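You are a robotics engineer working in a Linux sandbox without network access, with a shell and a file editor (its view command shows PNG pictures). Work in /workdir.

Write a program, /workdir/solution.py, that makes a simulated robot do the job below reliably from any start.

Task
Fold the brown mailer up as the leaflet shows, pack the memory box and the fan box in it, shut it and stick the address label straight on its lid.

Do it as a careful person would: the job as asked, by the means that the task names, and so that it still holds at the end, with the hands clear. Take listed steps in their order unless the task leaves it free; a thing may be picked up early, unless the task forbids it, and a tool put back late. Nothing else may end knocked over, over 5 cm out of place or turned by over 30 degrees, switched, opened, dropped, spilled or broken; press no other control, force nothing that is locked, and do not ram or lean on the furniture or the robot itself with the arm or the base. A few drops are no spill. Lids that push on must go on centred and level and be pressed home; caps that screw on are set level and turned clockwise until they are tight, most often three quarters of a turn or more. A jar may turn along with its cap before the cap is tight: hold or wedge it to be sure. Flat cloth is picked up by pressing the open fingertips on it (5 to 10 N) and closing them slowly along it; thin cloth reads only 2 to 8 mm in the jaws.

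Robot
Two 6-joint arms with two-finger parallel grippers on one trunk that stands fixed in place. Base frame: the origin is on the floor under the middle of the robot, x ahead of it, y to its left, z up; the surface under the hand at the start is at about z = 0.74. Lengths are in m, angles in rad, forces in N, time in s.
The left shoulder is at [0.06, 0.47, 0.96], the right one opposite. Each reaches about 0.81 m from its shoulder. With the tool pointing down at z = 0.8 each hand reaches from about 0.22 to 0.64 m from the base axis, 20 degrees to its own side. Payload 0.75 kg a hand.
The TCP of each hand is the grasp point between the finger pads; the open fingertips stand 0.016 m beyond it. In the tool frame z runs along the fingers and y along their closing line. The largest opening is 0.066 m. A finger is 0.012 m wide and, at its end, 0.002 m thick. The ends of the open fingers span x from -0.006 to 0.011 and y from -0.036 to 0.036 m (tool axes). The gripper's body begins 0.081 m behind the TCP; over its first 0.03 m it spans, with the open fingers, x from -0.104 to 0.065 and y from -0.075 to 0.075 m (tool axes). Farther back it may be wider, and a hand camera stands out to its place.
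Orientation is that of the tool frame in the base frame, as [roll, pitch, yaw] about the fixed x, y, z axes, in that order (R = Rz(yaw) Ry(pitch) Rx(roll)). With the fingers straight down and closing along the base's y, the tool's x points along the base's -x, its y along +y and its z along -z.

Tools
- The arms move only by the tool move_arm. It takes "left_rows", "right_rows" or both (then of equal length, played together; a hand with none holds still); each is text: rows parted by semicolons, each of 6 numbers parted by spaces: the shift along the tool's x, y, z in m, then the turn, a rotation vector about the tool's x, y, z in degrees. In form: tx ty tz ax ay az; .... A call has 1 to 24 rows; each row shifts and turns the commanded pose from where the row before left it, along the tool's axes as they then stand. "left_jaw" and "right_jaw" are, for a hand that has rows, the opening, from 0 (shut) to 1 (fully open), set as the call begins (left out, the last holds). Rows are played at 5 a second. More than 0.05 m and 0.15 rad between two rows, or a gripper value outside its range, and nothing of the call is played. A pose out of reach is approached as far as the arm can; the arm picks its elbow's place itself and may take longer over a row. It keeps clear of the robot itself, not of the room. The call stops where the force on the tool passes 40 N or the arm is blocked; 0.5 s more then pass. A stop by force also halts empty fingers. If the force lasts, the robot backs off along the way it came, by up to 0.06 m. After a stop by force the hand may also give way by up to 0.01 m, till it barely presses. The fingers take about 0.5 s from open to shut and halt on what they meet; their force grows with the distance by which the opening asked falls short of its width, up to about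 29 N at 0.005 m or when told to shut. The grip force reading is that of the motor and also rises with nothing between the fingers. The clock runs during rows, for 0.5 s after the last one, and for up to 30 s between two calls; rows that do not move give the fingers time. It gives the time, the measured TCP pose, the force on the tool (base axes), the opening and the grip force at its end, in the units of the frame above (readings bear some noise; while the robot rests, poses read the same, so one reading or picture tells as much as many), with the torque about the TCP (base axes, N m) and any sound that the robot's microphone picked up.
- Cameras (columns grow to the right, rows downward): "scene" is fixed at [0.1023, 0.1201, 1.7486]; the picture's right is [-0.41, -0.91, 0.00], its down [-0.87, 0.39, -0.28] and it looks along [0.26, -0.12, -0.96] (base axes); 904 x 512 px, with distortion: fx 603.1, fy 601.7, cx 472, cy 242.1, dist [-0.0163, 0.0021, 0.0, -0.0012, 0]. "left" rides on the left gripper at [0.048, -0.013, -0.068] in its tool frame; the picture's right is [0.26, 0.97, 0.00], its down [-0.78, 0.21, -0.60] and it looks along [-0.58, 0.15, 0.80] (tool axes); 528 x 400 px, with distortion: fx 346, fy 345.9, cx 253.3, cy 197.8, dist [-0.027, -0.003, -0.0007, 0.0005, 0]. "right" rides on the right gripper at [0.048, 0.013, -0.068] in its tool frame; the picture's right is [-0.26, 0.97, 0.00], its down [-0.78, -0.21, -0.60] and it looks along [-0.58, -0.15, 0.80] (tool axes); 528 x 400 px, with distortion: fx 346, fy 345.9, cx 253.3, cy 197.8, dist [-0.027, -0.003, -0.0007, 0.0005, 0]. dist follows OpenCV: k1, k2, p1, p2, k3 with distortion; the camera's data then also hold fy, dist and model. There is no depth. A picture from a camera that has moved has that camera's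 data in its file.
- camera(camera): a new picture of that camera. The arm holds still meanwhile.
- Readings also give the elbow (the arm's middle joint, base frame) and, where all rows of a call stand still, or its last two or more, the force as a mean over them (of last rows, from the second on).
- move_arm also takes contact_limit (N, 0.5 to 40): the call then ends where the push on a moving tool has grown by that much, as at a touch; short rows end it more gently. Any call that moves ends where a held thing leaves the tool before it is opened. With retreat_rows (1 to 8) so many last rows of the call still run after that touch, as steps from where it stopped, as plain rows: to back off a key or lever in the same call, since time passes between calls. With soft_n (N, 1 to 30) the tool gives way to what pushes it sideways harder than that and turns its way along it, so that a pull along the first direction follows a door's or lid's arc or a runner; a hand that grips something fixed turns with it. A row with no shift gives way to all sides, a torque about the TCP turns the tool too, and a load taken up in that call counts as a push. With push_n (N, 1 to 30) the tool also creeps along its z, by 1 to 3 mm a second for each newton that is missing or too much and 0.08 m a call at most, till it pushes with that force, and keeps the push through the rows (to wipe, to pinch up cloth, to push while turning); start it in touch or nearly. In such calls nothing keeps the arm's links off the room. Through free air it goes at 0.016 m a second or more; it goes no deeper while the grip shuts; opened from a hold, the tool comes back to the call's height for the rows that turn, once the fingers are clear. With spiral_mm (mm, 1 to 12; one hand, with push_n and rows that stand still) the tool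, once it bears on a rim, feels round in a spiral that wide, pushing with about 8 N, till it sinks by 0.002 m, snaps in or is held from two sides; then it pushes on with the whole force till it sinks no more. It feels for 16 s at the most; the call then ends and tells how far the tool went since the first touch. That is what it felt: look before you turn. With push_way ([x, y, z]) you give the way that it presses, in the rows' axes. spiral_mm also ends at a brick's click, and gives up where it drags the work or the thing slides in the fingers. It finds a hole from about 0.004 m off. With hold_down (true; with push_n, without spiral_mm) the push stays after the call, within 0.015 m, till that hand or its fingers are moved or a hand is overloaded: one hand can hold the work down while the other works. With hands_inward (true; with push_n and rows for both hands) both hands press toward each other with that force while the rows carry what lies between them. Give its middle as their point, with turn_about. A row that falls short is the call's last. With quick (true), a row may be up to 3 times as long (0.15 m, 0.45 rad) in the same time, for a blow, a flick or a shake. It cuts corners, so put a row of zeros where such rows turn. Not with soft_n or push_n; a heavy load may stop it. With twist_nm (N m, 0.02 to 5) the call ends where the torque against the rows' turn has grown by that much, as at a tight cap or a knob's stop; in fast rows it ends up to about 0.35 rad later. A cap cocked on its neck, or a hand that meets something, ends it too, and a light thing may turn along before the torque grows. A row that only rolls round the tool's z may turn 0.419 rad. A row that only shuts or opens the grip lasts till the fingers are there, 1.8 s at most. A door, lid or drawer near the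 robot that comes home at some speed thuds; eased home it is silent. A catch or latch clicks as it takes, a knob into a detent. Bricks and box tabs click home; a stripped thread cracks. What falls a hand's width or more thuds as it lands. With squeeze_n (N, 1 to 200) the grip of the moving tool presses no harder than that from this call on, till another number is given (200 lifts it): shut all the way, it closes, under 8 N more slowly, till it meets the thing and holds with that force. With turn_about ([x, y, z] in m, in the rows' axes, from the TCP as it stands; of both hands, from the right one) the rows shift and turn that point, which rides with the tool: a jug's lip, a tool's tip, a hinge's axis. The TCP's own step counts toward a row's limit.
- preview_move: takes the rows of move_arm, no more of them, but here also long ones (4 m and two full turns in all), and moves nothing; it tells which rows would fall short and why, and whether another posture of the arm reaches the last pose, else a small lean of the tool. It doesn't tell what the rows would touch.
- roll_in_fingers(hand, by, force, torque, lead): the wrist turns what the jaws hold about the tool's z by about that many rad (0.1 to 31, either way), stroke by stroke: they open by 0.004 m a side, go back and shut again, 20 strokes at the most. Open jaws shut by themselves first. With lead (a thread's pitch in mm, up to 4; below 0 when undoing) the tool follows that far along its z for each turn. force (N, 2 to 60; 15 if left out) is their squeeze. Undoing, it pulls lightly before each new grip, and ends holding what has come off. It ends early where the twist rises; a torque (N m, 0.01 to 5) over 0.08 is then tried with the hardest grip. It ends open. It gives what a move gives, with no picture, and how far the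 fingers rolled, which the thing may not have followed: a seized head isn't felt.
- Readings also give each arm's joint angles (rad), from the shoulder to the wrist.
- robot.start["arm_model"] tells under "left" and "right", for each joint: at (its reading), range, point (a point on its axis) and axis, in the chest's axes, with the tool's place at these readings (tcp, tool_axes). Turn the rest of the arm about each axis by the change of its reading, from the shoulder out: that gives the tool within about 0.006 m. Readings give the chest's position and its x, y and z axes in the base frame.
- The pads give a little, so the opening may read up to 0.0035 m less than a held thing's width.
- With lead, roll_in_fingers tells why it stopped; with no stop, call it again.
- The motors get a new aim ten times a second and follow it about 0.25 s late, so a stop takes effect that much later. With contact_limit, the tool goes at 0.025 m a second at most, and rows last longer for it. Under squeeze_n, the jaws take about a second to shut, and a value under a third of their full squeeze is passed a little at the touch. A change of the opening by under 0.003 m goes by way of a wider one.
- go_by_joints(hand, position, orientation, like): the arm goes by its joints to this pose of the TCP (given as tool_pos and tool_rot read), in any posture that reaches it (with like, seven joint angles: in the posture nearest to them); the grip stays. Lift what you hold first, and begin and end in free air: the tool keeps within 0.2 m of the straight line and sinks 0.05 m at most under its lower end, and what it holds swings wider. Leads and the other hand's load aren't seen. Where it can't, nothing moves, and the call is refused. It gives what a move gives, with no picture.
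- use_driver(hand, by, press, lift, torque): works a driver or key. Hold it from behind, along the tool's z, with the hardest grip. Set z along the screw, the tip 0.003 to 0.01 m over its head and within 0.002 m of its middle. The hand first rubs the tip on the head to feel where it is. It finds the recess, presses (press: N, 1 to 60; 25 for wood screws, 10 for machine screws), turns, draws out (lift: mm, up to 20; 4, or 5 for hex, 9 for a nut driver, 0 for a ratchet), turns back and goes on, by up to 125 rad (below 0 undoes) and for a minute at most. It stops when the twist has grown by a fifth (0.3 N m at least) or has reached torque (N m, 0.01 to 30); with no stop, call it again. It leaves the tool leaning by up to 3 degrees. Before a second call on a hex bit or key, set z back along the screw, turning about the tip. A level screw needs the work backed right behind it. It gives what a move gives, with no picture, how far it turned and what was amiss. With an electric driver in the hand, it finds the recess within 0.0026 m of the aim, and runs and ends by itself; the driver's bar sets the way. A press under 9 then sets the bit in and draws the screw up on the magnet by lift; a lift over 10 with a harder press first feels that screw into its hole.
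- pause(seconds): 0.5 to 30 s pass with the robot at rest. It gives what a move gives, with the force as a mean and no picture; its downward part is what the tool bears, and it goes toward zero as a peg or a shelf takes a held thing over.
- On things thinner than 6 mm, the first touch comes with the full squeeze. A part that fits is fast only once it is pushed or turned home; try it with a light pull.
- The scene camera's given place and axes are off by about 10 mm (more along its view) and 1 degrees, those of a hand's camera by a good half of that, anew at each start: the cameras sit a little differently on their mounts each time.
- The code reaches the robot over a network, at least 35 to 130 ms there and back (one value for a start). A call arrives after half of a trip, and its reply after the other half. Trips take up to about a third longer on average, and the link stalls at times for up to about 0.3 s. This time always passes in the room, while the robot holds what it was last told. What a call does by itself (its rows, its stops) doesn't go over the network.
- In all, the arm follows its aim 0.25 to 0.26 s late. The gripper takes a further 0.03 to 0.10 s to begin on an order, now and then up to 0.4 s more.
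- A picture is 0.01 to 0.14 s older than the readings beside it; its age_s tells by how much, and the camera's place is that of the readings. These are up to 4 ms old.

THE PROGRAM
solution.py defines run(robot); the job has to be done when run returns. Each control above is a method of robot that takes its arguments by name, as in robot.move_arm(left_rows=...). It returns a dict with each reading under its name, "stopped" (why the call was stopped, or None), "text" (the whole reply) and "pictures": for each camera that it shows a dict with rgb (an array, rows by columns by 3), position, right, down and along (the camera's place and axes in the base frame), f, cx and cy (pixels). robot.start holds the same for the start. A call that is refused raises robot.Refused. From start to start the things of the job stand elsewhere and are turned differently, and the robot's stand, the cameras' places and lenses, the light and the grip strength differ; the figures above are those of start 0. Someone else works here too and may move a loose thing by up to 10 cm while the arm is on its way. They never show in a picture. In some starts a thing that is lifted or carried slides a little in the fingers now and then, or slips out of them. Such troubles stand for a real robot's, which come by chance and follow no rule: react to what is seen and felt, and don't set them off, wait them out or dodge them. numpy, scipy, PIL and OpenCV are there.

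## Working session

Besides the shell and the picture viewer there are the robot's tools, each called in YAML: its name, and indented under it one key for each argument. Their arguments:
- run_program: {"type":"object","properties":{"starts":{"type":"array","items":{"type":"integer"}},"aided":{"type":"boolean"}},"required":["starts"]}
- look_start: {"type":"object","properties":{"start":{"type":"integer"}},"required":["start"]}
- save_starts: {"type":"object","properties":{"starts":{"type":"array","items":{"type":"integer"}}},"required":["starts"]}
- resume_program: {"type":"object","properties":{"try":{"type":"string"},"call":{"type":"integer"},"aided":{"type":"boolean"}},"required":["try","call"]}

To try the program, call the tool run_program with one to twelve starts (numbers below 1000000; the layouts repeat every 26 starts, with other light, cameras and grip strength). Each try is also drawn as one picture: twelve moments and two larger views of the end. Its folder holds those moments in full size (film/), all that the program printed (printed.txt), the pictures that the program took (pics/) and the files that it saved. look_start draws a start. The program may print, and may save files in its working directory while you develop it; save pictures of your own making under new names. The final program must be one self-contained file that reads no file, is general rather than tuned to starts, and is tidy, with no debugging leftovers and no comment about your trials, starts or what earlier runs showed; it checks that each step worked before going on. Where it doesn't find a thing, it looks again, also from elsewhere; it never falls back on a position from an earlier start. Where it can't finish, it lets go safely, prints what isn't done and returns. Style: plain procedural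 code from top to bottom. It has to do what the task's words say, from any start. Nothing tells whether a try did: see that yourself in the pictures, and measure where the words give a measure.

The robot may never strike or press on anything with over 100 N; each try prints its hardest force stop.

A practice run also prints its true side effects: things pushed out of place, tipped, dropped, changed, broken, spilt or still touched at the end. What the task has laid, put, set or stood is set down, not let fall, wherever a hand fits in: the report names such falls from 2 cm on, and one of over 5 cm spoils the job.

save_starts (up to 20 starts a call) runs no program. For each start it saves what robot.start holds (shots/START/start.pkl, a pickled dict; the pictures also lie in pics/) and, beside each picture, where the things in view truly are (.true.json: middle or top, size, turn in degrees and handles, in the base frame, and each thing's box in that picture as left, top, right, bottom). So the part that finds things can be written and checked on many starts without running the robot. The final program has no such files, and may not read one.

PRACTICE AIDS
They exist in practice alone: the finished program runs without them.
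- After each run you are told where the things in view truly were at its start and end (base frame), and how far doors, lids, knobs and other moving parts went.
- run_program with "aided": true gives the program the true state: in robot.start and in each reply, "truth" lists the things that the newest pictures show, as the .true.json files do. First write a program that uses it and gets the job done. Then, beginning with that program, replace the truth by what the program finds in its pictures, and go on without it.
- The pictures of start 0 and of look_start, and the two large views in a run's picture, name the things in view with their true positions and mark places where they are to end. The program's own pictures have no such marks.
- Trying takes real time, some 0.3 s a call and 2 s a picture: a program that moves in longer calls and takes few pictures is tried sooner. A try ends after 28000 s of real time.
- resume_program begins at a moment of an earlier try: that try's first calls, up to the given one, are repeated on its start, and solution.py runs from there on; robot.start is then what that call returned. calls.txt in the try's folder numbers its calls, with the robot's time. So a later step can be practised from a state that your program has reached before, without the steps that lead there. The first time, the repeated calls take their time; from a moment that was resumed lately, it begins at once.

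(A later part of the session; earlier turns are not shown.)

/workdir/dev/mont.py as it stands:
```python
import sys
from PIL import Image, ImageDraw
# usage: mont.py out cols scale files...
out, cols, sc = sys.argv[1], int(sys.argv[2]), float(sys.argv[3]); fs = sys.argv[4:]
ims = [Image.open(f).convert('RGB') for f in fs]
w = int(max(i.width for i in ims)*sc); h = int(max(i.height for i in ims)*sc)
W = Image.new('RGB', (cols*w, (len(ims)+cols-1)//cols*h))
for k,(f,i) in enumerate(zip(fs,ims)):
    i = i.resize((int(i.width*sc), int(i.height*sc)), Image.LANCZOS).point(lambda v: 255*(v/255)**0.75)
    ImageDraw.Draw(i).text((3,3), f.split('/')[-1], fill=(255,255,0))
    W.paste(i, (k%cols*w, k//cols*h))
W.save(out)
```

```bash
cd /workdir && cat dev/core.py dev/part_1model.py dev/part_2travel.py
```

```text
"""Folds the mailer, packs the two boxes, shuts it and sticks the label on.

Lengths are in mm. The world frame is the robot's base frame with z = 0 on the table.
The mailer's frame lies under the middle of its floor: x to the right, y to the lid, z up.
A pose is a 4 x 4 matrix; that of a hand has its origin between the two fingertips.
"""
import cv2
import numpy as np
from scipy.ndimage import map_coordinates
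from scipy.optimize import least_squares
from scipy.spatial import cKDTree
from scipy.spatial.transform import Rotation

L, R = 'left', 'right'
UP = np.array([0., 0., 1.])


class Failed(Exception):
    """A step of the job that could not be done."""


# ---------------------------------------------------------------- geometry

def unit(v):
    return np.asarray(v, float) / np.linalg.norm(v)


def make(p=(0, 0, 0), rot=None):
    T = np.eye(4)
    T[:3, 3] = p
    if rot is not None:
        T[:3, :3] = rot
    return T


def shift(x, y, z):
    return make((x, y, z))


def spin(vector):
    return cv2.Rodrigues(np.asarray(vector, float))[0]


def spin_of(T):
    return Rotation.from_matrix(T[:3, :3]).as_rotvec()


def turn(axis, degrees, about=(0, 0, 0)):
    rot = spin(unit(axis) * np.radians(degrees))
    return make(about - rot @ np.asarray(about, float), rot)


def inv(T):
    return make(-T[:3, :3].T @ T[:3, 3], T[:3, :3].T)


def apply(T, points):
    return np.asarray(points, float) @ T[:3, :3].T + T[:3, 3]


def sin(degrees):
    return np.sin(np.radians(degrees))


def cos(degrees):
    return np.cos(np.radians(degrees))


def heading(v):
    return np.degrees(np.arctan2(v[1], v[0]))


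def tool(p, roll, tilt=0, toward=0):
    """Fingertips at p with the camera's side facing roll, then tilted to point toward a heading."""
    T = turn((sin(toward), -cos(toward), 0), tilt) @ turn(UP, roll) @ turn((1, 0, 0), 180)
    return make(p, T[:3, :3])


def between(A, B, step=35, angle=6.3):
    rv = spin_of(inv(A) @ B)
    way = B[:3, 3] - A[:3, 3]
    n = int(max(1, np.ceil(np.linalg.norm(way) / step), np.ceil(np.degrees(np.linalg.norm(rv)) / angle)))
    return [make(A[:3, 3] + way * i / n, A[:3, :3] @ spin(rv * i / n)) for i in range(1, n + 1)]


# ---------------------------------------------------------------- the arms

TABLE = 740.
SIDE = {L: -1, R: 1}
SHOULDER = {L: np.array([60., 470., 220.]), R: np.array([60., -470., 220.])}
UPPER_ARM, FOREARM, HAND, BEND = np.hypot(300, 59.55), 300., 199.8, np.arctan2(59.55, 300)
TIP = shift(3.6, 0, 17)
LOW = np.array([-3.02, -1.78, 0.3, -3.02, -1.8, -3.02])
HIGH = np.array([3.02, 1.205, 3.07, 3.02, 2.17, 3.02])
STIFFNESS = np.array([54., 300., 250., 20., 50., 10.])
MOUNT = {L: make((47.4, -12.6, -67.3), spin(np.radians([-31.15, -23.9, 72.5]))),
         R: make((47.3, 12.3, -68.1), spin(np.radians([-25.65, -33.3, 100.8])))}

now = {}
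arm = {L: {}, R: {}}


def about_y(a):
    c, s = np.cos(a), np.sin(a)
    return np.array([[c, 0, s], [0, 1, 0], [-s, 0, c]])


def about_z(a):
    c, s = np.cos(a), np.sin(a)
    return np.array([[c, -s, 0], [s, c, 0], [0, 0, 1]])


def forward(hand, q):
    """The TCP's pose as the robot reckons it from its joints."""
    s = SIDE[hand]
    waist = about_z(s * q[0])
    fore = waist @ about_y(q[1] + q[2])
    rot = fore @ about_z(s * q[3]) @ about_y(q[4]) @ about_z(s * q[5])
    elbow = SHOULDER[hand] + UPPER_ARM * (waist @ about_y(q[1] + BEND))[:, 2]
    return make(elbow + FOREARM * fore[:, 2] + HAND * rot[:, 2], rot)


def backward(hand, T, near):
    """The joints for a TCP pose that lie nearest to the given ones; too far a pose breaks the elbow's limit."""
    s = SIDE[hand]
    w = T[:3, 3] - HAND * T[:3, 2] - SHOULDER[hand]
    d = min(np.linalg.norm(w), UPPER_ARM + FOREARM - 1e-6)
    q0 = s * np.arctan2(w[1], w[0])
    q1 = (np.arctan2(np.hypot(w[0], w[1]), w[2]) - BEND
          - np.arccos((UPPER_ARM ** 2 + d * d - FOREARM ** 2) / (2 * UPPER_ARM * d)))
    q2 = np.pi + BEND - np.arccos((UPPER_ARM ** 2 + FOREARM ** 2 - d * d) / (2 * UPPER_ARM * FOREARM))
    M = (about_z(s * q0) @ about_y(q1 + q2)).T @ T[:3, :3]
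    pitch = np.arccos(np.clip(M[2, 2], -1, 1))
    changes = [np.array([q0, q1, q2, s * np.arctan2(f * M[1, 2], f * M[0, 2]), f * pitch,
                         s * np.arctan2(f * M[2, 1], -f * M[2, 0])]) - near for f in (1, -1)]
    return near + min(((c + np.pi) % (2 * np.pi) - np.pi for c in changes), key=lambda c: c @ c)


def base_error(hand, errors):
    return make(SHOULDER[hand] + errors[12:15], spin([errors[15], errors[16], 0])) @ make(-SHOULDER[hand])


def true_pose(hand, q, errors=None):
    """Where the fingertips really are; errors: camera mount (6), joint offsets (6), arm base (5)."""
    errors = arm[hand]['errors'] if errors is None else errors
    return base_error(hand, errors) @ forward(hand, q + errors[6:12]) @ TIP


def joints_for(hand, T, near=None):
    errors = arm[hand]['errors']
    near = arm[hand]['q'] if near is None else near
    return backward(hand, inv(base_error(hand, errors)) @ T @ inv(TIP), near + errors[6:12]) - errors[6:12]


def mount(hand, errors=None):
    """The camera's pose in the fingertips' frame."""
    errors = arm[hand]['errors'] if errors is None else errors
    return inv(TIP) @ make(MOUNT[hand][:3, 3] + errors[:3], spin(errors[3:6]) @ MOUNT[hand][:3, :3])


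def follow(hand, path, near=None):
    joints = []
    for T in path:
        near = joints_for(hand, T, near)
        joints.append(near)
    return np.array(joints)


def allowed(q):
    return bool(np.all((q > LOW) & (q < HIGH)))


def read_pose(hand):
    reply = now['reply']
    return make(np.array(reply[hand + '_tool_pos']) * 1000 - TABLE * UP,
                Rotation.from_euler('xyz', reply[hand + '_tool_rot']).as_matrix())


def read_joints(hand):
    return backward(hand, read_pose(hand), np.delete(now['reply'][hand + '_joint angles'], 2))


def where(hand):
    return true_pose(hand, read_joints(hand))


def aim(hand):
    return true_pose(hand, arm[hand]['q'])


def width(hand):
    return now['reply'][hand + '_width'] * 1000


def force(hand):
    return np.array(now['reply'][hand + '_ft_force'])


def lag(q, way):
    """How far the joints stay behind their command, from friction and from the arm's weight."""
    s, c = np.sin([q[1] + q[2], q[3], q[4]]), np.cos([q[1] + q[2], q[3], q[4]])
    elbow = 3.09 * s[0] + 0.54 * (s[0] * c[2] + c[0] * c[1] * s[2])
    shoulder = 5.82 * np.sin(q[1] + BEND) + elbow
    stick = np.array([4.6, 2.6 + 1.65 * abs(shoulder), 3 * elbow, 3.5, 3, 6.7])
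    sag = np.array([0, 2.4 * shoulder + 2, 4.3 * elbow, -8.6 * s.prod(), -2, 0])
    return (stick * way - sag) / 1000


def give(hand, q, push):
    """How far the joints yield when the fingertips push with this force."""
    tips = np.array([(forward(hand, q + dq) @ TIP)[:3, 3] for dq in np.r_[np.eye(6), np.zeros((1, 6))] * 1e-3])
    return (tips[:6] - tips[6]) @ push / STIFFNESS


def take_over(hand):
    arm[hand].update(command=read_joints(hand), q=read_joints(hand), way=np.zeros(6), press=0 * UP, exact=False)


def begin(robot):
    now.update(robot=robot, reply=robot.start)
    for hand in arm:
        arm[hand]['errors'] = np.zeros(17)
        take_over(hand)


def commands_for(hand, joints, press):
    a = arm[hand]
    commands = [a['command']]
    for q, level in zip(joints, np.linspace(a['press'], press, len(joints) + 1)[1:]):
        change = q - a['q'] + give(hand, q, level - a['press'])
        a.update(way=np.clip(a['way'] + 300 * change, -1, 1), q=q, press=level)
        commands.append(np.clip(q + lag(q, a['way']) + give(hand, q, level), LOW - 0.015, HIGH + 0.015))
    a['command'] = commands[-1]
    return commands


def rows_between(hand, first, last, count):
    poses = [forward(hand, q) for q in np.linspace(first, last, count + 1)]
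    steps = [inv(A) @ B for A, B in zip(poses, poses[1:])]
    return [np.r_[step[:3, 3] / 1000, np.degrees(spin_of(step))] for step in steps]


def rows_needed(hand, first, last):
    count = int(np.abs(last - first).max() / 0.2) + 1
    while any(np.linalg.norm(row[:3]) > 0.042 or np.linalg.norm(row[3:]) > 8.2
              for row in rows_between(hand, first, last, count)):
        count += 1
    return count


def play(joints, jaws=None, presses=None, **options):
    """Takes the arms through equally long lists of joint angles. Returns why it stopped, if it did."""
    for hand, path in joints.items():
        if not allowed(path):
            raise Failed('the %s arm does not reach' % hand)
    commands = {hand: commands_for(hand, path, (presses or {}).get(hand, arm[hand]['press']))
                for hand, path in joints.items()}
    rows = {hand: [] for hand in joints}
    for i in range(len(path)):
        count = max(rows_needed(hand, *commands[hand][i:i + 2]) for hand in joints)
        for hand in joints:
            rows[hand] += rows_between(hand, *commands[hand][i:i + 2], count)
    for first in range(0, len(rows[hand]), 24):
        call = {hand + '_jaw': float(np.clip(gap / 66, 0, 1)) for hand, gap in (jaws or {}).items() if not first}
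        for hand in joints:
            call[hand + '_rows'] = ';'.join(' '.join('%.6f' % v for v in row) for row in rows[hand][first:first + 24])
        reply = now['reply'] = now['robot'].move_arm(**call, **options)
        trouble = reply['stopped'] or next((key for key in reply if 'out of reach' in key), None)
        if trouble:
            for hand in joints:
                take_over(hand)
            return trouble
    return None


def route(hand, poses, step=35, angle=6.3):
    path, last = [], aim(hand)
    for T in poses:
        path += between(last, T, step, angle)
        last = T
    return path


def move(hand, *poses, step=35, angle=6.3, jaw=None, press=None, **options):
    return play({hand: follow(hand, route(hand, poses, step, angle))}, None if jaw is None else {hand: jaw},
                None if press is None else {hand: press}, **options)


def grip(hand, gap, **options):
    move(hand, aim(hand), aim(hand), jaw=gap, **options)
    return width(hand)


def bear(hand, newtons):
    move(hand, aim(hand), aim(hand), aim(hand), press=-newtons * UP)


def settle(hand, T, within=1, axes=(1, 1, 1)):
    """Goes to a pose and aims past it by as much as the fingertips fall short."""
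    move(hand, T, step=8)
    for _ in range(3):
        short = (T - where(hand))[:3, 3] * axes
        if np.linalg.norm(short) > within:
            move(hand, make(np.clip(0.8 * short, -4, 4)) @ aim(hand))


def wait(seconds):
    now['reply'] = now['robot'].pause(seconds=seconds)


def posture(hand, T, flip=False):
    q = joints_for(hand, T)
    if (q[4] < 0) != flip:
        q = q * [1, 1, 1, 1, -1, 1] + [0, 0, 0, np.pi, 0, np.pi]
    return joints_for(hand, T, (q + np.pi) % (2 * np.pi) - np.pi)


def reset(hand):
    """Gives the arm its pose outright, after which the commanded pose is known exactly."""
    q = arm[hand]['q'] + lag(arm[hand]['q'], 0)
    T = forward(hand, q)
    now['reply'] = now['robot'].go_by_joints(
        hand=hand, position=list((T[:3, 3] + TABLE * UP) / 1000), like=list(np.insert(q, 2, 0)),
        orientation=list(Rotation.from_matrix(T[:3, :3]).as_euler('xyz')))
    arm[hand].update(command=q, way=np.zeros(6), exact=True)


# ---------------------------------------------------------------- the mailer

def both_halves(half):
    return half + [(-u, v) for u, v in half[::-1]]


# Each panel: the panel it hangs on, a point of its crease, the way it leads out, its outline on the flat blank.
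PANELS = {
    'floor': (None, (0, 0), 0, both_halves([(93.3, -56.5), (93.3, 56.5)])),
    'front': ('floor', (0, -56.5), -90,
              both_halves([(3, -114.3), (8.3, -117.8), (10.8, -124.5), (90, -124.5), (90, -56.5)])),
    'back': ('floor', (0, 56.5), 90, both_halves([(90, 56.5), (90, 124.7)])),
    'lid': ('back', (0, 124.7), 90, both_halves([(82, 124.7), (82, 234)])),
    'tuck': ('lid', (0, 234), 90,
             both_halves([(77.2, 234), (77.2, 277), (75.7, 284), (71.5, 290.5), (65, 294.8), (58, 296.3)]))}
for side, sign in SIDE.items():
    ear = [(90, 59.5), (139.5, 59.5), (142.5, 62.5), (142.5, 106.4), (118, 120.6), (90, 122.5)]
    for name, parent, outline in (
            ('front ear', 'front', [(u, -v) for u, v in ear[::-1]]),
            ('back ear', 'back', ear),
            ('outer', 'floor', [(93.3, -58), (161.3, -58), (161.3, 58), (93.3, 58)]),
            ('top', side + ' outer', [(161.3, -54), (168.1, -53.7), (168.1, 53.7), (161.3, 54)]),
            ('inner', side + ' top', [(168.1, -53.7), (234, -50.8), (234, 50.8), (168.1, 53.7)]),
            ('wing', 'lid', [(82, 127), (92, 128.6), (102, 133), (112.1, 140.4), (122.1, 150.4), (133.5, 164),
                             (141.5, 175), (141.5, 207.3), (82, 228.4)])):
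        PANELS[side + ' ' + name] = (parent, (sign * outline[0][0], 0), 90 - 90 * sign,
                                     [(sign * u, v) for u, v in outline[::sign]])
FLAT = dict.fromkeys(PANELS, 0.)


def crease(name, angle):
    _, point, out, _ = PANELS[name]
    return turn((sin(out), -cos(out), 0), angle, (*point, 1.5))


def panel(angles, name):
    """Takes points of the flat blank to where they lie in the mailer's frame with the creases at these angles."""
    parent = PANELS[name][0]
    return np.eye(4) if parent is None else panel(angles, parent) @ crease(name, angles[name])


def bite(u, v, toward, hand_up):
    """A hand that holds the flat blank at (u, v) between its pads, pointing toward a heading; hand_up is 1 or -1."""
    z, y = np.array([cos(toward), sin(toward), 0]), hand_up * UP
    return make((u, v, 1.5), np.column_stack([np.cross(y, z), y, z]))


def folding(name, hold, first, *later):
    """The poses of a hand that holds a panel while the creases go through these angles."""
    poses = [panel(first, name) @ hold]
    for change in later:
        n = int(sum(abs(angle - first[key]) for key, angle in change.items()) / 5.5) + 1
        for i in range(1, n + 1):
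            angles = {**first, **{key: first[key] + (angle - first[key]) * i / n for key, angle in change.items()}}
            poses.append(panel(angles, name) @ hold)
        first = angles
    return poses


mailer = {'pose': np.eye(4)}
creases = dict(FLAT)


def placed(name):
    return mailer['pose'] @ panel(creases, name)


# ---------------------------------------------------------------- keeping clear

def skin(*spans):
    grid = np.stack(np.meshgrid(*[np.linspace(a, b, (b - a) // 17 + 2) for a, b in spans]), -1).reshape(-1, 3)
    return grid[np.any([np.isin(grid[:, i], span) for i, span in enumerate(spans)], axis=0)]


FINGER = np.array([(a * (5.2 + 0.34 * d), b * (2.3 + 0.26 * d), -d)
                   for d in np.linspace(0, 77, 8) for a in (-1, 0, 1) for b in (0, 1)])
HOUSING = np.vstack([skin((-18, 12), (-75, 75), (-127, -98)), skin((25, 62), (-31, 31), (-117, -83)),
                     skin((-119, -30), (-25, 25), (-157, -112)), skin((-33, 27), (-40, 40), (-240, -127))])
PLATFORM_EDGE, PLATFORM_TOP = 175, 93
obstacles = {}


def arm_points(hand, q, gap):
    T = true_pose(hand, q)
    finger = FINGER + (0, gap / 2, 0)
    wrist = apply(T, (0, 0, -HAND - TIP[2, 3]))
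    fore = about_z(SIDE[hand] * q[0]) @ about_y(q[1] + q[2])
    forearm = [wrist + fore @ (x, y, -z) for z in range(0, 301, 20) for x in (-22, 22) for y in (-25, 25)]
    return np.vstack([apply(T, np.vstack([finger, finger * (1, -1, 1), HOUSING])), forearm])


def outside(points, outline):
    """How far points lie outside a convex outline, seen from above."""
    hull = cv2.convexHull(np.float32(outline)[:, :2].copy())[:, 0]
    edges = np.roll(hull, -1, 0) - hull
    normals = np.c_[edges[:, 1], -edges[:, 0]] / np.linalg.norm(edges, axis=1)[:, None]
    return (points[:, :2] @ normals.T - (hull * normals).sum(1)).max(1)


def clearances(hand, joints, gap=66):
    """The room that is left between an arm at these joint angles and each thing around it."""
    points = np.vstack([arm_points(hand, q, gap) for q in joints])
    other = R if hand == L else L
    room = {'table': points[:, 2].min(),
            'platform': np.hypot(np.maximum(points[:, 0] - PLATFORM_EDGE, 0),
                                 np.maximum(points[:, 2] - PLATFORM_TOP, 0)).min() - 25,
            'arm': cKDTree(arm_points(other, arm[other]['q'], 66)).query(points[::3], distance_upper_bound=99)[0].min() - 35}
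    for name, (outline, height) in obstacles.items():
        room[name] = np.maximum(outside(points, outline), points[:, 2] - height).min()
    for name in PANELS:
        local = apply(inv(placed(name)), points)
        room[name] = np.hypot(np.maximum(outside(local, PANELS[name][3]), 0), local[:, 2] - 1.5).min()
    return room


def clear_way(hand, waypoints, margin):
    joints = np.vstack([np.linspace(a, b, int(np.abs((b - a) * [4, 4, 3, 2, 2, 1]).max() / 0.1) + 2)
                        for a, b in zip(waypoints, waypoints[1:])])
    return allowed(joints) and all(room >= margin[name] for name, room in clearances(hand, joints).items())


def travel(hand, T, jaw=None, flip=False):
    """Brings a hand through free air to a pose, over or around what stands in the way."""
    if not arm[hand]['exact']:
        reset(hand)
    start, goal = arm[hand]['q'], posture(hand, T, flip)
    ends = clearances(hand, [start, goal])
    margin = {name: min(18, room - 3) for name, room in ends.items()}
    ways = [[]]
    for height in (60, 120, 190, 270, 330):
        for draw in (0, 0.2, 0.4):
            over = [make(P[:3, 3] + draw * (SHOULDER[hand] - P[:3, 3]) * (1, 1, 0) + max(0, height - P[2, 3]) * UP,
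                         P[:3, :3]) for P in (aim(hand), T)]
            ways.append(np.clip([joints_for(hand, over[0], start), joints_for(hand, over[1], goal)],
                                LOW + 0.02, HIGH - 0.02))
    for way in ways:
        if clear_way(hand, [start, *way, goal], margin):
            return play({hand: np.array([*way, goal])}, None if jaw is None else {hand: jaw}, {hand: 0 * UP})
    raise Failed('the %s hand finds no free way' % hand)
```

```bash
cd /workdir && cat dev/part_5erect.py dev/e16.py
```

```text
# ---------------------------------------------------------------- folding the tray

def spot(x, y, yaw):
    return shift(x, y, 0) @ turn(UP, yaw)


def above(T, height):
    return shift(0, 0, height) @ T


def behind(T, distance):
    return T @ shift(0, 0, -distance)


def start_flap(name, edge, length, roll, angle, skew=0):
    """Raises a flat flap: one finger bears on it by the crease while the other clamps its free edge."""
    out = PANELS[name][2]
    way = np.array([cos(out), sin(out), 0])
    M, edge = mailer['pose'], np.array([*edge, 5 * sin(abs(skew))])
    inward = -M[:3, :3] @ way

    def at(gap, tilt, a=0):
        hand = turn(np.cross(way, UP), tilt, edge) @ turn(way, skew, edge) @ tool(edge - 33 * way, roll)
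        return M @ make(gap * way) @ turn(np.cross(way, UP), a, edge - length * way + 1.5 * UP) @ hand

    travel(L, above(at(5, -6), 25), 66)
    move(L, above(at(5, -6), 6), step=10)
    move(L, above(at(5, -6), -0.7), step=3)
    tell('down' + tips(L), [L])
    settle(L, above(at(-2, -6), -0.3), 1.2, (1, 1, 0))
    tell('slid' + tips(L), [L])
    move(L, at(-2, -2.2), angle=2, press=2 * inward - 3 * UP)
    move(L, at(-2, -2.2), at(-2, -2.2), press=5 * inward - 22 * UP)
    tell('pressed' + tips(L), [L])
    grip(L, 50, squeeze_n=9)
    tell('pinched' + tips(L) + ' g%.1f' % now['reply']['left_grip_force'], [L])
    move(L, *[at(-2, -2.2, a) for a in np.linspace(3, angle, 9)], press=-10 * UP)
    tell('raised', [L])
    wait(3)
    tell('waited', [L])
    move(L, aim(L), aim(L), jaw=66, squeeze_n=200, press=0 * UP)
    move(L, behind(aim(L), 35))


def catch(name, edge, length, roll, tilt, twist=0):
    """Takes hold of a half-raised flap from above; the closing jaws draw it up into line with the hand."""
    out = PANELS[name][2]
    way, edge = np.array([cos(out), sin(out), 0]), np.array([*edge, 0])
    depth = 19 / cos(tilt)

    def over(a):
        askew = 90 - tilt - a
        gap = (depth * sin(askew) + 3) / cos(askew)
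        rim = apply(turn(np.cross(way, UP), a, edge - length * way + 1.5 * UP), edge)
        return (mailer['pose'] @ tool(rim, roll, tilt, out + 180) @ shift(0, sin(out - roll) * gap / 2, depth)
                @ turn((0, 1, 0), twist))

    first = max(slope(name), 20)
    opening = (depth * sin(90 - tilt - first) + 3) / cos(90 - tilt - first) + 18
    travel(L, above(behind(over(first), 35), 10), opening)
    move(L, behind(over(first), 30), over(first), step=10)
    tell('closing', [L])
    move(L, *[over(a) for a in np.linspace(first, 90 - tilt, 8)], jaw=0)
    tell('caught', [L])


def slope(name):
    return np.degrees(np.arccos(np.clip(panel(creases, name)[2, 2], -1, 1)))


def carry(*places):
    hold = inv(mailer['pose']) @ aim(L)
    stops = [mailer['pose'], *places]
    move(L, *[T @ hold for A, B in zip(stops, stops[1:]) for T in between(A, B, 12, 4)])
    mailer['pose'] = places[-1]
    tell('carried', [L])


def move_tray(*places, roll=180):
    hold = mailer['pose'] @ crease('front', 86) @ bite(-35, -95, 90, 1 if roll == 180 else -1)
    travel(L, behind(hold, 55), 56)
    move(L, hold, step=15)
    grip(L, 0)
    carry(*places)
    grip(L, 20)
    move(L, behind(aim(L), 60))


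def crease_front(place):
    catch('front', (-35, -124.5), 68, 180, 25)
    hold = inv(mailer['pose'] @ crease('front', 65)) @ aim(L)

    def swing(*angles):
        move(L, *[mailer['pose'] @ crease('front', a) @ hold for a in angles])
        tell('crease', [L])

    swing(*np.linspace(70, 90, 5))
    carry(place)
    swing(*np.linspace(95, 151, 12))
    wait(9)
    swing(*np.linspace(143, 87, 11))
    grip(L, 20)
    move(L, behind(aim(L), 45))
    creases['front'] = 88


def start_back(place):
    """Tips the floor up by the left flap, so that the table folds the back wall."""
    catch('left inner', (-234, -15), 69, -90, 35, -28)
    carry(place)
    hold = inv(place) @ aim(L)
    path = [above(place @ crease('back', -a) @ hold, 3) for a in np.linspace(0, 76, 14)]
    move(L, *path)
    tell('pitched', [L])
    wait(6)
    move(L, *path[::-1], place @ hold)
    hold_down((203, -10, 6), 41)
    grip(L, 24)
    move(L, behind(aim(L), 50))
    creases.update({'back': 40, 'left inner': 30})


def hold_down(point, tilt):
    p = apply(mailer['pose'], point)
    way = heading(p - SHOULDER[R])
    T = tool(p, way + 180, tilt, way)
    travel(R, above(T, 30), 66)
    move(R, T, step=8)
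    bear(R, 15)


def let_up():
    move(R, above(aim(R), 25), step=8, press=0 * UP)
    move(R, behind(aim(R), 100))
    travel(R, tool((290, -130, 170), -120))


def push_over(name, lead, edge, state, roll, gap, lean=0):
    """The hand's pose for pushing a flap by its edge with the back of a finger."""
    out = PANELS[lead][2]
    way = np.array([cos(out), sin(out), 0])
    P = panel({**creases, **state}, name)
    slope = max(104.5, sum(state.values()))
    tip = apply(P, (*edge, 0)) - 20 * (cos(slope) * way + sin(slope) * UP)
    return mailer['pose'] @ tool(tip + (2.3 + gap / 2) * way, roll, lean, 0)


def crease_back():
    def at(a):
        return push_over('left wing', 'back', (-116, 216.5), {'back': a}, 0, 0, 18)

    def on(u, v, a):
        return mailer['pose'] @ tool(apply(crease('back', a), (u, v, 0)) + (0, 2.3, 0), 0, 18, 0)

    first = creases['back']
    travel(L, mailer['pose'] @ shift(0, 12, 40) @ inv(mailer['pose']) @ at(first), 0)
    move(L, above(aim(L), -40))
    move(L, *[at(a) for a in np.linspace(first, 142, 20)])
    tell('back', [L, R])
    move(L, on(-70, 175, 142), on(-50, 117, 143), step=12)
    move(L, on(-50, 117, 147), step=2, press=-3 * UP)
    tell('back', [L, R])
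    wait(10)
    tell('waited', [L, R])
    move(L, on(-50, 117, 140), step=3, press=0 * UP)
    move(L, on(-70, 175, 140), at(140), step=20)
    move(L, *[at(a) for a in np.linspace(135, 72, 10)])
    creases['back'] = 88
    move(L, behind(aim(L), 50))


# The hand's tilt, its heading and its roll as an ear swings in, such that only the fingertips touch the card.
EAR_ANGLES = (-30, 15, 60, 105, 146)
EAR_HANDS = {'front': ((36, 39, 41, 43, 48), (72, 58, 40, 20, 0), (235, 222, 207, 192, 176)),
             'back': ((43, 45, 43, 42, 41), (-56, -35, -10, 8, 24), (150, 160, 172, 187, 200))}


def crease_ear(side, wall, angle):
    """Pushes an ear low down, where the push does not tip its wall, until it stays folded in."""
    name, s, k = '%s %s ear' % (side, wall), SIDE[side], 1 if wall == 'back' else -1

    def at(a):
        tip = apply(panel({**creases, wall: 90, name: a}, name), (s * 133, k * 74, -4))
        tilt, toward, roll = (np.interp(a, EAR_ANGLES, values) for values in EAR_HANDS[wall])
        return mailer['pose'] @ tool(tip, 90 - s * (roll - 90), tilt, 90 - s * (toward - 90))

    first = creases[name] - 14
    travel(L, behind(at(first), 60), 0)
    move(L, at(first), step=15)
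    move(L, *[at(a) for a in np.linspace(first, angle, 20)])
    tell(name, [L])
    wait(8)
    move(L, *[at(a) for a in np.linspace(angle, 68, 8)])
    move(L, behind(aim(L), 70))
    creases[name] = 88


def right_walls(side):
    """Nudges the front and back walls upright, so that their ears lie low enough for the side to roll over them."""
    s, M = SIDE[side], mailer['pose']
    for wall, path in (('back', [tool((s * 128, v, 140), 90 - s * 15, 25, 90 + 90 * s) for v in (112, 52)]),
                       ('front', [tool((s * 60, v, 52), 90 - s * 90) for v in (-98, -61)])):
        travel(L, behind(M @ path[0], 45), 0)
        move(L, *[M @ T for T in path], M @ path[1], step=9)
        tell('nudged back %.0f' % back_angle(), [L])
        move(L, M @ path[0], behind(M @ path[0], 45))
        creases[wall] = 88


def roll_side(side):
    s = SIDE[side]
    outer, top, inner = (side + part for part in (' outer', ' top', ' inner'))

    def bent(a, b):
        return panel({**creases, outer: a, top: max(0, b - 40) * 9 / 14, inner: b - max(0, b - 40) * 9 / 14}, inner)

    def at(a, b, gap):
        lean = 36 * (1 - a / 90) * (1 - gap / 66)
        steep = max(104.5 - lean, a + b)
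        tip = apply(bent(a, b), (s * 234, -10, 0)) - 20 * np.array([s * cos(steep), 0, sin(steep)])
        return mailer['pose'] @ tool(tip, 90, lean, 90 + 90 * s) @ shift(0, s * (2.3 + gap / 2), 0)

    first = slope(inner) - 6
    travel(L, behind(at(0, first, 0), 50), 0)
    move(L, *[at(0, b, 0) for b in np.linspace(first, 72, 9)])
    tell('inner', [L])
    for i in range(5):
        move(L, *[at(a, 72 + a / 5, 12 * i + 12) for a in np.linspace(18 * i + 4, 18 * i + 18, 4)], jaw=12 * i + 12)
        tell('outer', [L])
    snap(L); mark(side + 'over')
    for b in (110, 125, 138, 150, 160, 170, 178):
        tip = apply(bent(90, b), (s * 214, -10, 0))
        gap = 96 - abs(tip[0])
        move(L, mailer['pose'] @ tool(tip + (s * gap / 2, 0, 0), 90), jaw=gap, step=6)
        tell(b, [L])
    grip(L, 0)
    tell('pinched', [L]); snap(L)
    grip(L, 30)
    tell('opened', [L])
    move(L, above(aim(L), 70))
    creases.update({outer: 90, top: 90, inner: 90})
def run(robot):
    start(robot)
    if not STATE:
        use_cal(which()); snap('scene'); M = mailer['pose'] = true_mailer()
        travel(R, tool((290, -130, 170), -120))
        short = np.array([415, 300, 0]) - M[:3, 3]
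        G = M @ tool((0, 40, 3), -90)
        travel(L, above(G, 20), 66); move(L, G, step=6); bear(L, 14); move(L, G, press=7 * unit(short) - 14 * UP); move(L, make(short) @ G, step=8); tell('dragged', [L]); bear(L, 0); move(L, above(aim(L), 40))
        mailer['pose'] = make(short) @ M; cheat()
        start_flap('front', (-35, -124.5), 68, 180, 55); creases['front'] = 24; cheat(); assert creases['front'] > 12
        crease_front(spot(410, 350, -90)); cheat(); tell('front', [L]); mark('front')
    if todo('started'):
        start_flap('left inner', (-234, 0), 67, -90, 55); creases['left inner'] = 24; cheat(); assert slope('left inner') > 12
        start_back(spot(380, 350, -90)); cheat(); tell('back', [L]); mark('started')
    if todo('back'):
        crease_back(); cheat(); tell('back', [L]); assert creases['back'] > 70; let_up(); mark('back')
    if todo('bear'):
        hold_down((203, -5, 6), 41); tell('back %.0f' % back_angle())
        crease_ear(L, 'back', 149); cheat(); tell('ear', [L]); mark('bear')
    if todo('p2'):
        let_up(); move_tray(spot(420, 340, -116)); cheat(); hold_down((203, -5, 6), 41); tell('p2'); mark('p2')
    if todo('fear'):
        crease_ear(L, 'front', 149); cheat(); tell('ear', [L]); mark('fear')
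    if todo('left'):
        assert creases['left front ear'] > 70
        right_walls(L); cheat(); tell('walls', [L]); mark('walls'); roll_side(L); snap(L); cheat(); tell('end'); mark('left')
```

```bash
cd /workdir && cat dev/dbg.py dev/b dev/r dev/mock.py dev/geo.py dev/layouts.py
```

```text
import pickle
np.set_printoptions(precision=1, suppress=True, linewidth=250)
PICS = []
def log(*a):
    with open('log.txt', 'a') as f: print(*a, file=f)
def truth():
    for t in now['reply'].get('truth') or []: now.setdefault('T', {})[t['name']] = dict(t, at=now['reply'].get('clock'))
    return now.get('T', {})
def true_mailer():
    m = truth()['brown mailer']
    return shift(m['centre'][0] * 1000, m['centre'][1] * 1000, 0) @ turn(UP, m['yaw'])
def snap(c):
    r = now['robot'].camera(camera=c)
    if 'truth' in r: now['reply']['truth'] = r['truth']
    return r['pictures'][c]
def fmt(v): return '(' + ','.join('%.0f' % a for a in v) + ')'
def tell(tag='', hands=(L, R)):
    T = truth(); m = T.get('brown mailer'); M = inv(mailer['pose']); ck = now['reply'].get('clock')
    log(f"#{now.get('calls',0)} {tag}", *[f"{h[0]}{fmt((M @ where(h))[:3,3])}e{fmt(M[:3,:3] @ (where(h) - aim(h))[:3,3])}F{fmt(M[:3,:3] @ force(h))}w{width(h):.1f}" for h in hands],
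        *([f"M{fmt(apply(M, np.array(m['centre']) * 1000 - TABLE * UP))}y{m['yaw']:.0f}t{m['tilt']:.0f}"] if m else []),
        *['%s=%.0f' % (''.join(w[0] for w in n.split()[2:]), t['now']) for n, t in sorted(T.items()) if abs(t.get('now', 0) - now.setdefault('told', {}).get(n, 0)) > 1.4 and t['at'] == ck and not now['told'].update({n: t['now']})])
def use_cal(s):
    for h in arm: arm[h]['errors'] = np.array(CALS[s, h]) * np.r_[[1] * 3, [.001] * 9, [1] * 3, .001, .001]
import copy, base64, zlib
class Counted:
    def __init__(self, robot): self.robot = robot; self.start = robot.start; self.Refused = robot.Refused
    def __getattr__(self, name):
        def call(**k):
            r = getattr(self.robot, name)(**k); now['calls'] = now.get('calls', 0) + 1; now['clock'] = r.get('clock', now.get('clock'))
            odd = {a: str(v)[:110] for a, v in r.items() if not a.startswith(('left_', 'right_', 'chest', 'stops so', 'stopped in')) and 'allow a turn' not in a and a not in ('text', 'clock', 'pictures', 'truth') and v}
            if odd and name != 'camera': log('  !!', now['calls'], odd)
            return r
        return call
def todo(name): return name not in now.get('marks', [])
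def mark(name):
    now.setdefault('marks', []).append(name)
    pickle.dump((arm, {k: v for k, v in now.items() if k not in ('robot',)}, mailer, creases), open(f'state_{name}.pkl', 'wb')); log('MARK', name, now['calls'])
def start(robot):
    begin(Counted(robot))
    if STATE:
        a, n, m, c = pickle.loads(zlib.decompress(base64.b64decode(STATE)))
        for h in arm: arm[h].update(a[h])
        now.update(n); mailer.update(m); creases.update(c)
def which():
    if 'start' not in now: now['start'] = {0.4342: 0, 0.3886: 1, 0.3945: 25}[min((0.4342, 0.3886, 0.3945), key=lambda x: abs(x - now['reply']['left_tool_pos'][0]))]
    return now['start']

def ang(n): return truth()['brown mailer ' + n]['now']
def dq(h): return fmt((read_joints(h) - arm[h]['q']) * 1000) + 'T' + fmt(np.array(now['reply'][h + '_wrist_torque']) * 100)

def tips(h):
    T = inv(mailer['pose']) @ where(h); return ' tips z %.1f %.1f' % tuple(apply(T, [(0, -width(h) / 2, 0), (0, width(h) / 2, 0)])[:, 2])

TRUE = {'front': 'front wall', 'back': 'back wall', 'tuck': 'tuck flap'}
for s in SIDE: TRUE.update({s + ' outer': s + ' outer wall', s + ' inner': s + ' inner wall', s + ' top': s + ' wall top', s + ' wing': s + ' lid wing'})
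def true_angles(): return {n: truth()['brown mailer ' + TRUE.get(n, n)]['now'] for n in PANELS if truth().get('brown mailer ' + TRUE.get(n, n), {}).get('at') == now['reply'].get('clock')}
def cheat():
    if MOCK: return
    snap('scene'); mailer['pose'] = true_mailer(); A = true_angles(); creases.update(A)
    if 'back' not in A and 'lid' in A:
        c = apply(inv(mailer['pose']), np.array(truth()['brown mailer lid']['centre']) * 1000 - TABLE * UP)
        creases['back'] = min(np.arange(0, 160, .5), key=lambda a: np.linalg.norm(apply(panel({**creases, 'back': a}, 'lid'), (0, 179.3, 1.5)) - c)); log('   back', creases['back'])
MOCK = False
_play = play
def play(joints, *a, **k):
    for h, Q in joints.items():
        for q in Q:
            if not allowed(q): log('NOT ALLOWED', h, true_pose(h, q)[:3, 3], np.degrees(q)); break
    return _play(joints, *a, **k)
_travel = travel
def travel(hand, T, *a, **k):
    try: return _travel(hand, T, *a, **k)
    except Failed:
        q0, q1 = arm[hand]['q'], posture(hand, T); log('NOWAY', np.degrees(q0).round(), np.degrees(q1).round(), [{n: round(float(v)) for n, v in clearances(hand, [q]).items() if v < 25} for q in (q0, q1)]); raise

def back_angle():
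    T = truth(); ck = now['reply'].get('clock'); A = {**creases, **true_angles()}
    if 'back' in true_angles(): return A['back']
    for n, c in (('lid', (0, 179.3)), ('tuck', (0, 264.5)), ('left wing', (-107, 179)), ('right wing', (107, 179))):
        t = T.get('brown mailer ' + TRUE.get(n, n), {})
        if t.get('at') == ck:
            p = apply(inv(true_mailer()), np.array(t['centre']) * 1000 - TABLE * UP)
            return min(np.arange(0, 170, .5), key=lambda a: np.linalg.norm(apply(panel({**A, 'back': a}, n), (*c, 1.5)) - p))
    return -1
#!/bin/bash
# b <experiment> [run mark]: builds solution.py; run like 019_start1
cd /workdir; cat dev/core.py $(ls dev/part_*.py 2>/dev/null) dev/calvals.py dev/dbg.py dev/$1.py > solution.py
python3 - "$2" "$3" >> solution.py <<'P'
import sys,glob,base64,zlib,pickle,os
if sys.argv[1]:
    f=sorted(glob.glob(f'runs/{sys.argv[1]}*/state_{sys.argv[2]}.pkl'),key=len)[0]; b=open(f,'rb').read(); print('STATE =',base64.b64encode(zlib.compress(b)))
    ck=pickle.loads(b)[1]['clock']; rows=[l.split() for l in open(os.path.dirname(f)+'/calls.txt')]; rows=[r for r in rows if r[0].isdigit()]
    print(f,'counter',pickle.loads(b)[1]['calls'],'clock',ck,sorted(rows,key=lambda r:abs(float(r[1])-ck))[:2],file=sys.stderr)
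else: print('STATE = None')
P
python3 -c "import ast;ast.parse(open('solution.py').read())"; date +%T
#!/bin/bash
# show the logs of the last run and make a montage of its pictures
cd /workdir; n=$(ls runs | tail -1 | cut -c1-3); for d in runs/${n}_*; do echo $d $(date +%T); cat $d/log.txt; done
python3 dev/mont.py /tmp/a.png ${1:-4} ${2:-0.7} $(ls runs/${n}_*/pics/*.png | grep -v '/000_' | grep -v scene) 2>/dev/null
# dry run: an ideal robot without a world
import sys, pickle, json, runpy, os, numpy as np
from scipy.spatial.transform import Rotation as Rot
s = int(sys.argv[1]) if len(sys.argv) > 1 else 0
G = runpy.run_path('/workdir/solution.py')
class Robot:
    class Refused(Exception): pass
    def __init__(self):
        self.start = pickle.load(open(f'/workdir/shots/{s}/start.pkl', 'rb'))
        T = {}
        for c in ['scene', 'left', 'right']:
            for t in json.load(open(f'/workdir/shots/{s}/pics/000_{c}.true.json'))['things']: T[t['name']] = t
        self.start['truth'] = list(T.values()); self.r = {k: v for k, v in self.start.items() if k != 'arm_model'}; self.n = 0
    def move_arm(self, **k):
        r = self.r = dict(self.r)
        for h in ('left', 'right'):
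            if h + '_rows' not in k: continue
            T = G['make'](np.array(r[h + '_tool_pos']) * 1000 - [0, 0, 740], Rot.from_euler('xyz', r[h + '_tool_rot']).as_matrix()); q = np.delete(r[h + '_joint angles'], 2)
            rows = k[h + '_rows'].split(';')
            for row in rows:
                v = np.array(row.split(), float); assert np.linalg.norm(v[:3]) < .05 and np.linalg.norm(v[3:]) < 8.59, v
                T = T @ G['make'](v[:3] * 1000, G['spin'](np.radians(v[3:]))); q0 = q; q = G['backward'](h, T, q)
                if abs(q - q0).max() > .45: print('JUMP', h, np.degrees(q0).round(), np.degrees(q).round())
            r[h + '_tool_pos'] = list((T[:3, 3] + [0, 0, 740]) / 1000); r[h + '_tool_rot'] = list(Rot.from_matrix(T[:3, :3]).as_euler('xyz')); r[h + '_joint angles'] = list(np.insert(q, 2, 0))
            if h + '_jaw' in k: r[h + '_width'] = k[h + '_jaw'] * .066
        r['clock'] += .5 + .2 * len(rows)
        return r
    def go_by_joints(self, hand, position, orientation, like):
        r = self.r = dict(self.r); r[hand + '_tool_pos'] = position; r[hand + '_tool_rot'] = orientation; r[hand + '_joint angles'] = like; return r
    def pause(self, seconds): self.r['clock'] += seconds; return self.r
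    def camera(self, camera): self.n += 1; return dict(pictures={camera: self.start['pictures'][camera]})
os.chdir('/tmp'); open('log.txt', 'w')
r = Robot(); G['run'].__globals__['MOCK'] = True
try: G['run'](r); print('mock ok', round(r.r['clock']), 's', r.n, 'pictures')
except Exception as e:
    import traceback; print(''.join(traceback.format_exc().splitlines(True)[3:])[-300:]); print(open('log.txt').read()[-330:]); sys.exit(1)
import glob
for f in ['/workdir/dev/core.py']+sorted(glob.glob('/workdir/dev/part_*.py')): exec(open(f).read())
np.set_printoptions(precision=0,suppress=True,linewidth=200)
for h in arm: arm[h].update(errors=np.zeros(17),q=np.array([0,.0,1.4,0,1.4,0]))
def at(x,y,yaw): return shift(x,y,0)@turn(UP,yaw)
def report(tag,poses,hand=L,states=None,gap=66,skip=()):
    for flip in (False,True):
        Q=follow(hand,poses,posture(hand,poses[0],flip))
        if not allowed(Q) and flip: continue
        print(tag,'flip' if flip else '','OK ' if allowed(Q) else 'BAD',np.degrees(Q.min(0)),np.degrees(Q.max(0)),'minq4 %.0f'%np.degrees(abs(Q[:,4]).min()))
        if allowed(Q): break
    room={}; keep=dict(creases)
    for i,q in enumerate(Q):
        if states: creases.update(states[i])
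        for k,v in clearances(hand,[q],gap).items():
            if v<room.get(k,(14,0))[0] and k not in skip: room[k]=(round(float(v)),i)
    creases.update(keep); print('    ',room)
exec(open('/workdir/dev/geo.py').read())
import json,glob,pickle,sys
def things(s):
    T={}
    for f in glob.glob(f'/workdir/shots/{s}/pics/*.true.json'):
        for t in json.load(open(f))['things']: T[t['name']]=t
    return T
def rect(t):
    a,b=np.array(t['size'][:2])*500; return apply(shift(t['centre'][0]*1000,t['centre'][1]*1000,0)@turn(UP,t['yaw']),[(a,b,0),(-a,b,0),(-a,-b,0),(a,-b,0)])
if __name__=='__main__':
  tiles=[]; k=4.
  for s in range(26):
    T=things(s); d=pickle.load(open(f'/workdir/shots/{s}/start.pkl','rb'))['pictures']['scene']
    X,Y=np.meshgrid(np.arange(.86,.14,-k/1000),np.arange(.78,-.46,-k/1000),indexing='ij'); P=np.stack([X,Y,X*0+.74],-1)-d['position']
    z=P@d['along']; u=d['f']*(P@d['right'])/z+d['cx']; v=d['f']*(P@d['down'])/z+d['cy']
    im=cv2.remap(d['rgb'],u.astype(np.float32),v.astype(np.float32),cv2.INTER_LINEAR)
    px=lambda P:np.int32(np.c_[(780-P[:,1])/k,(860-P[:,0])/k])
    m=T['brown mailer']; M=shift(m['centre'][0]*1000,m['centre'][1]*1000,0)@turn(UP,m['yaw'])
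    for n in PANELS: cv2.polylines(im,[px(apply(M,np.c_[PANELS[n][3],np.zeros(len(PANELS[n][3]))]))],True,(255,200,0),1)
    for n,c in (('memory box',(0,80,255)),('fan box',(255,255,255)),('address label',(0,255,0)),('label feeder',(255,0,255)),('mailer leaflet',(255,0,0))):
        if n in T: cv2.polylines(im,[px(rect(T[n]))],True,c,2 if 'box' in n else 1)
    cv2.circle(im,(int(1250/k),int(800/k)),int(740/k),(0,255,255),1)
    cv2.putText(im,str(s),(5,20),0,.7,(0,255,0),2); tiles.append(im)
  tiles+=[0*tiles[0]]*4
  cv2.imwrite('/tmp/a.png',np.vstack([np.hstack(tiles[i:i+5]) for i in range(0,len(tiles),5)])[...,::-1])
```

```bash
cd /workdir && python3 - <<'E'
import json,glob,collections
names=collections.Counter()
for s in range(26):
    T={}
    for f in glob.glob(f'shots/{s}/pics/*.true.json'):
        for t in json.load(open(f))['things']: T[t['name']]=t
    for n in T:
        if not n.startswith('brown'): names[n]+=1
print(names)
E
cat runs/031_start0/log.txt | tail -12; ls runs/031_start0; python3 dev/mont.py /tmp/a.png 4 0.5 $(for s in 0 1 2 3 4 5 6 7 8 9 10 11 12 13 14 15; do echo shots/$s/pics/000_scene.png; done)
```

```text
Counter({'memory box': 26, 'fan box': 26, 'address label': 26, 'label feeder': 19, 'mailer leaflet': 9})
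#139 110 l(-75,-9,69)e(-4,1,9)F(-2,1,4)w51.0 M(0,0,1)y-115t0
#140 125 l(-75,-8,55)e(-3,2,7)F(1,0,2)w47.0 M(0,0,1)y-115t0
#141 138 l(-78,-8,47)e(-2,2,8)F(-0,1,3)w40.8 M(0,0,1)y-115t0
#142 150 l(-81,-10,40)e(-2,0,7)F(2,-4,2)w33.1 M(0,0,1)y-115t0
#143 160 l(-86,-7,36)e(-3,3,7)F(1,-3,1)w26.0 M(1,0,1)y-115t0
#144 170 l(-90,-8,33)e(-3,2,8)F(3,-5,3)w19.0 M(1,0,1)y-115t0
#145 178 l(-93,-8,31)e(-3,2,7)F(2,-5,2)w12.9 M(1,0,1)y-115t0
#146 pinched l(-92,-7,31)e(-2,3,7)F(2,-2,2)w1.8 M(-1,-0,2)y-116t0 bw=91 lfe=89
#148 opened l(-93,-7,31)e(-4,3,8)F(2,-6,1)w29.6 M(-1,-0,1)y-116t0 lfe=84
   back 90.5
#151 end l(-92,-12,103)e(-4,-0,9)F(1,-0,-4)w29.6 r(205,-4,6)e(2,-3,0)F(2,0,0)w66.1 M(0,0,1)y-116t0
MARK left 151
calls.txt
film
film.png
log.txt
pics
printed.txt
solution.py
state_fear.pkl
state_left.pkl
state_leftover.pkl
state_p2.pkl
state_walls.pkl
```

View /tmp/a.png

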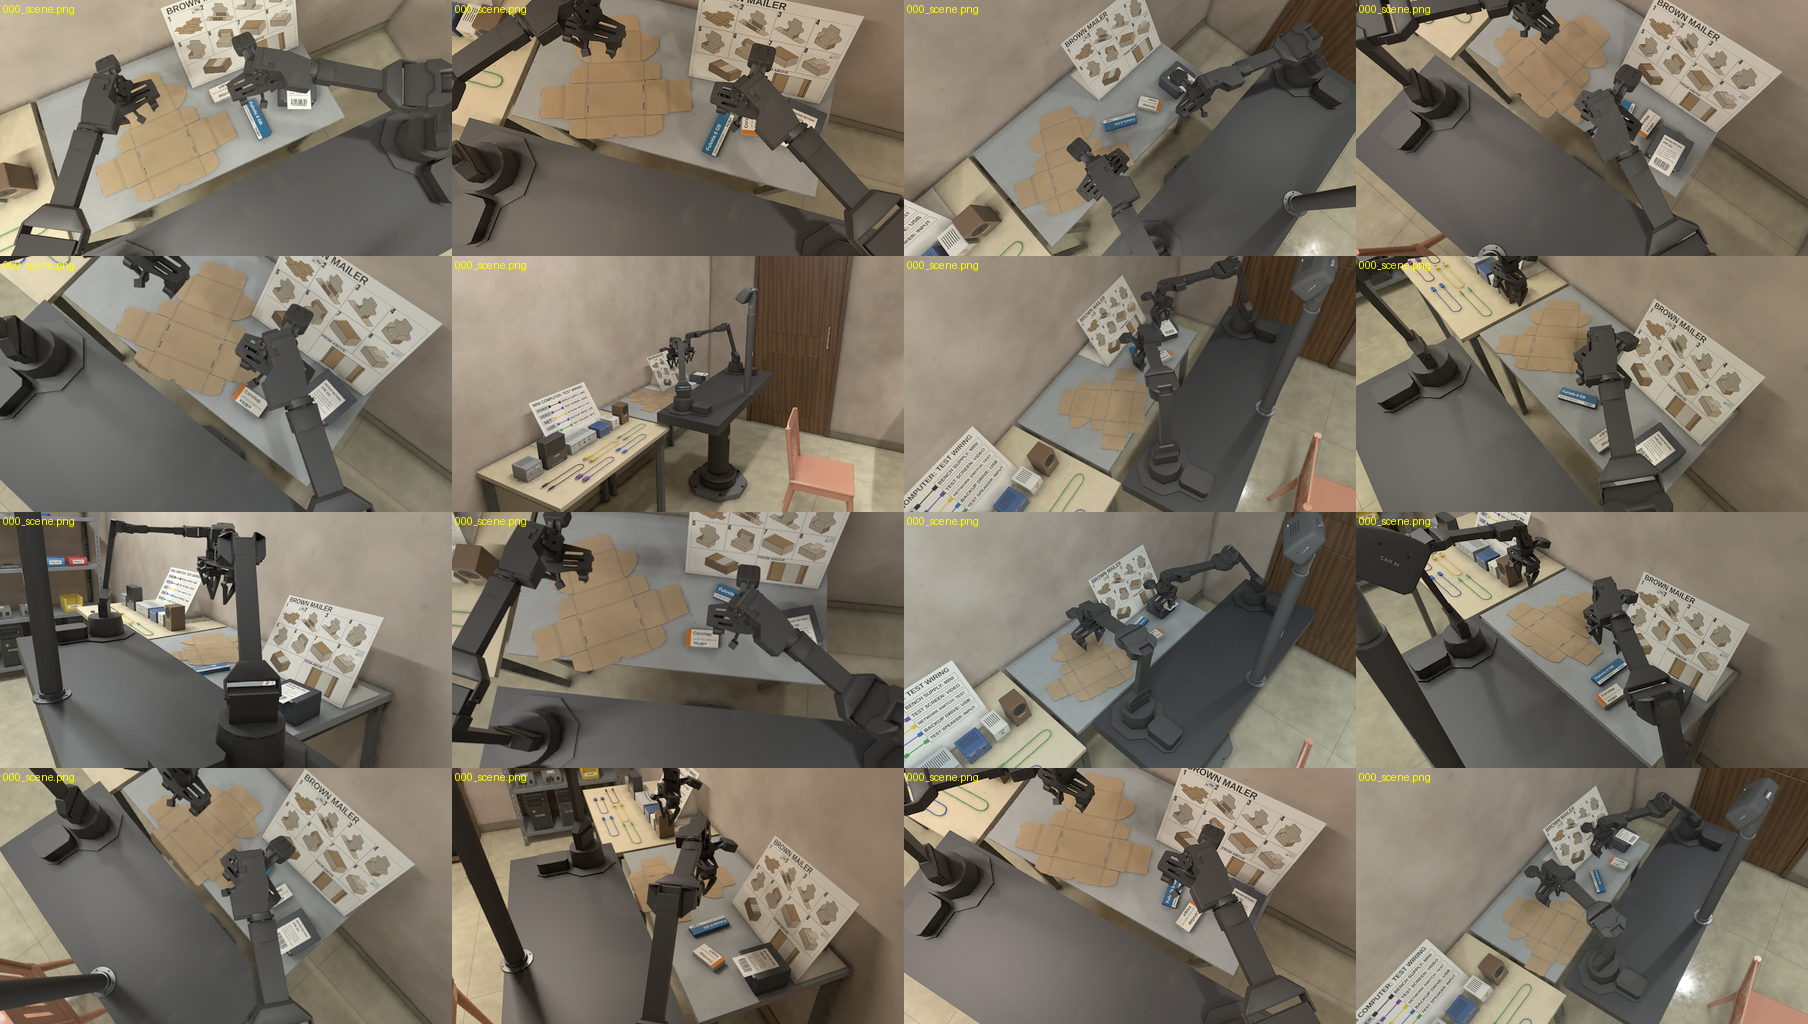

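```bash
cd /workdir && cat runs/031_start0/log.txt | sed -n '/MARK walls/,/MARK leftover/p'; ls runs/031_start0/film; cat runs/031_start0/printed.txt | head; sed -n '120,135p' runs/031_start0/calls.txt | cut -c1-200
```

```text
MARK walls 129
  !! 131 {'stopped': 'stopped in row 17 (left hand): the force on the tool passed its limit at 40 N (the readings are from after the'}
  !! 132 {'stopped': 'stopped in row 4 (left hand): the force on the tool passed its limit at 40 N (the readings are from after the '}
#132 inner l(-236,-32,94)e(0,0,0)F(-5,5,2)w0.0 M(0,0,2)y-115t0
#133 outer l(-173,-9,79)e(-4,1,9)F(-5,8,-3)w12.0 M(0,0,1)y-115t0
#134 outer l(-150,-8,96)e(-2,2,10)F(-5,7,-2)w23.9 M(0,0,1)y-115t0
#135 outer l(-125,-8,103)e(-3,2,9)F(-5,7,-3)w35.8 M(0,0,1)y-115t0
#136 outer l(-100,-10,100)e(-3,0,10)F(-3,7,-1)w47.7 M(0,0,1)y-115t0
#137 outer l(-78,-9,86)e(-2,1,9)F(-1,-0,3)w60.3 M(0,0,1)y-115t0
MARK leftover 138
00_160s.png
01_173s.png
02_182s.png
03_204s.png
04_211s.png
05_226s.png
06_237s.png
07_250s.png
08_266s.png
09_283s.png
10_296s.png
11_296s.png
120 250.1 s move_arm
121 251.7 s move_arm
122 258.1 s move_arm
123 263.0 s move_arm
124 266.0 s move_arm
125 267.3 s move_arm
126 267.4 s camera
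127 273.3 s move_arm
128 277.1 s move_arm
129 278.3 s move_arm
130 280.1 s move_arm
131 281.4 s move_arm
132 282.8 s move_arm
133 284.3 s move_arm
134 285.6 s move_arm
135 285.7 s camera
```

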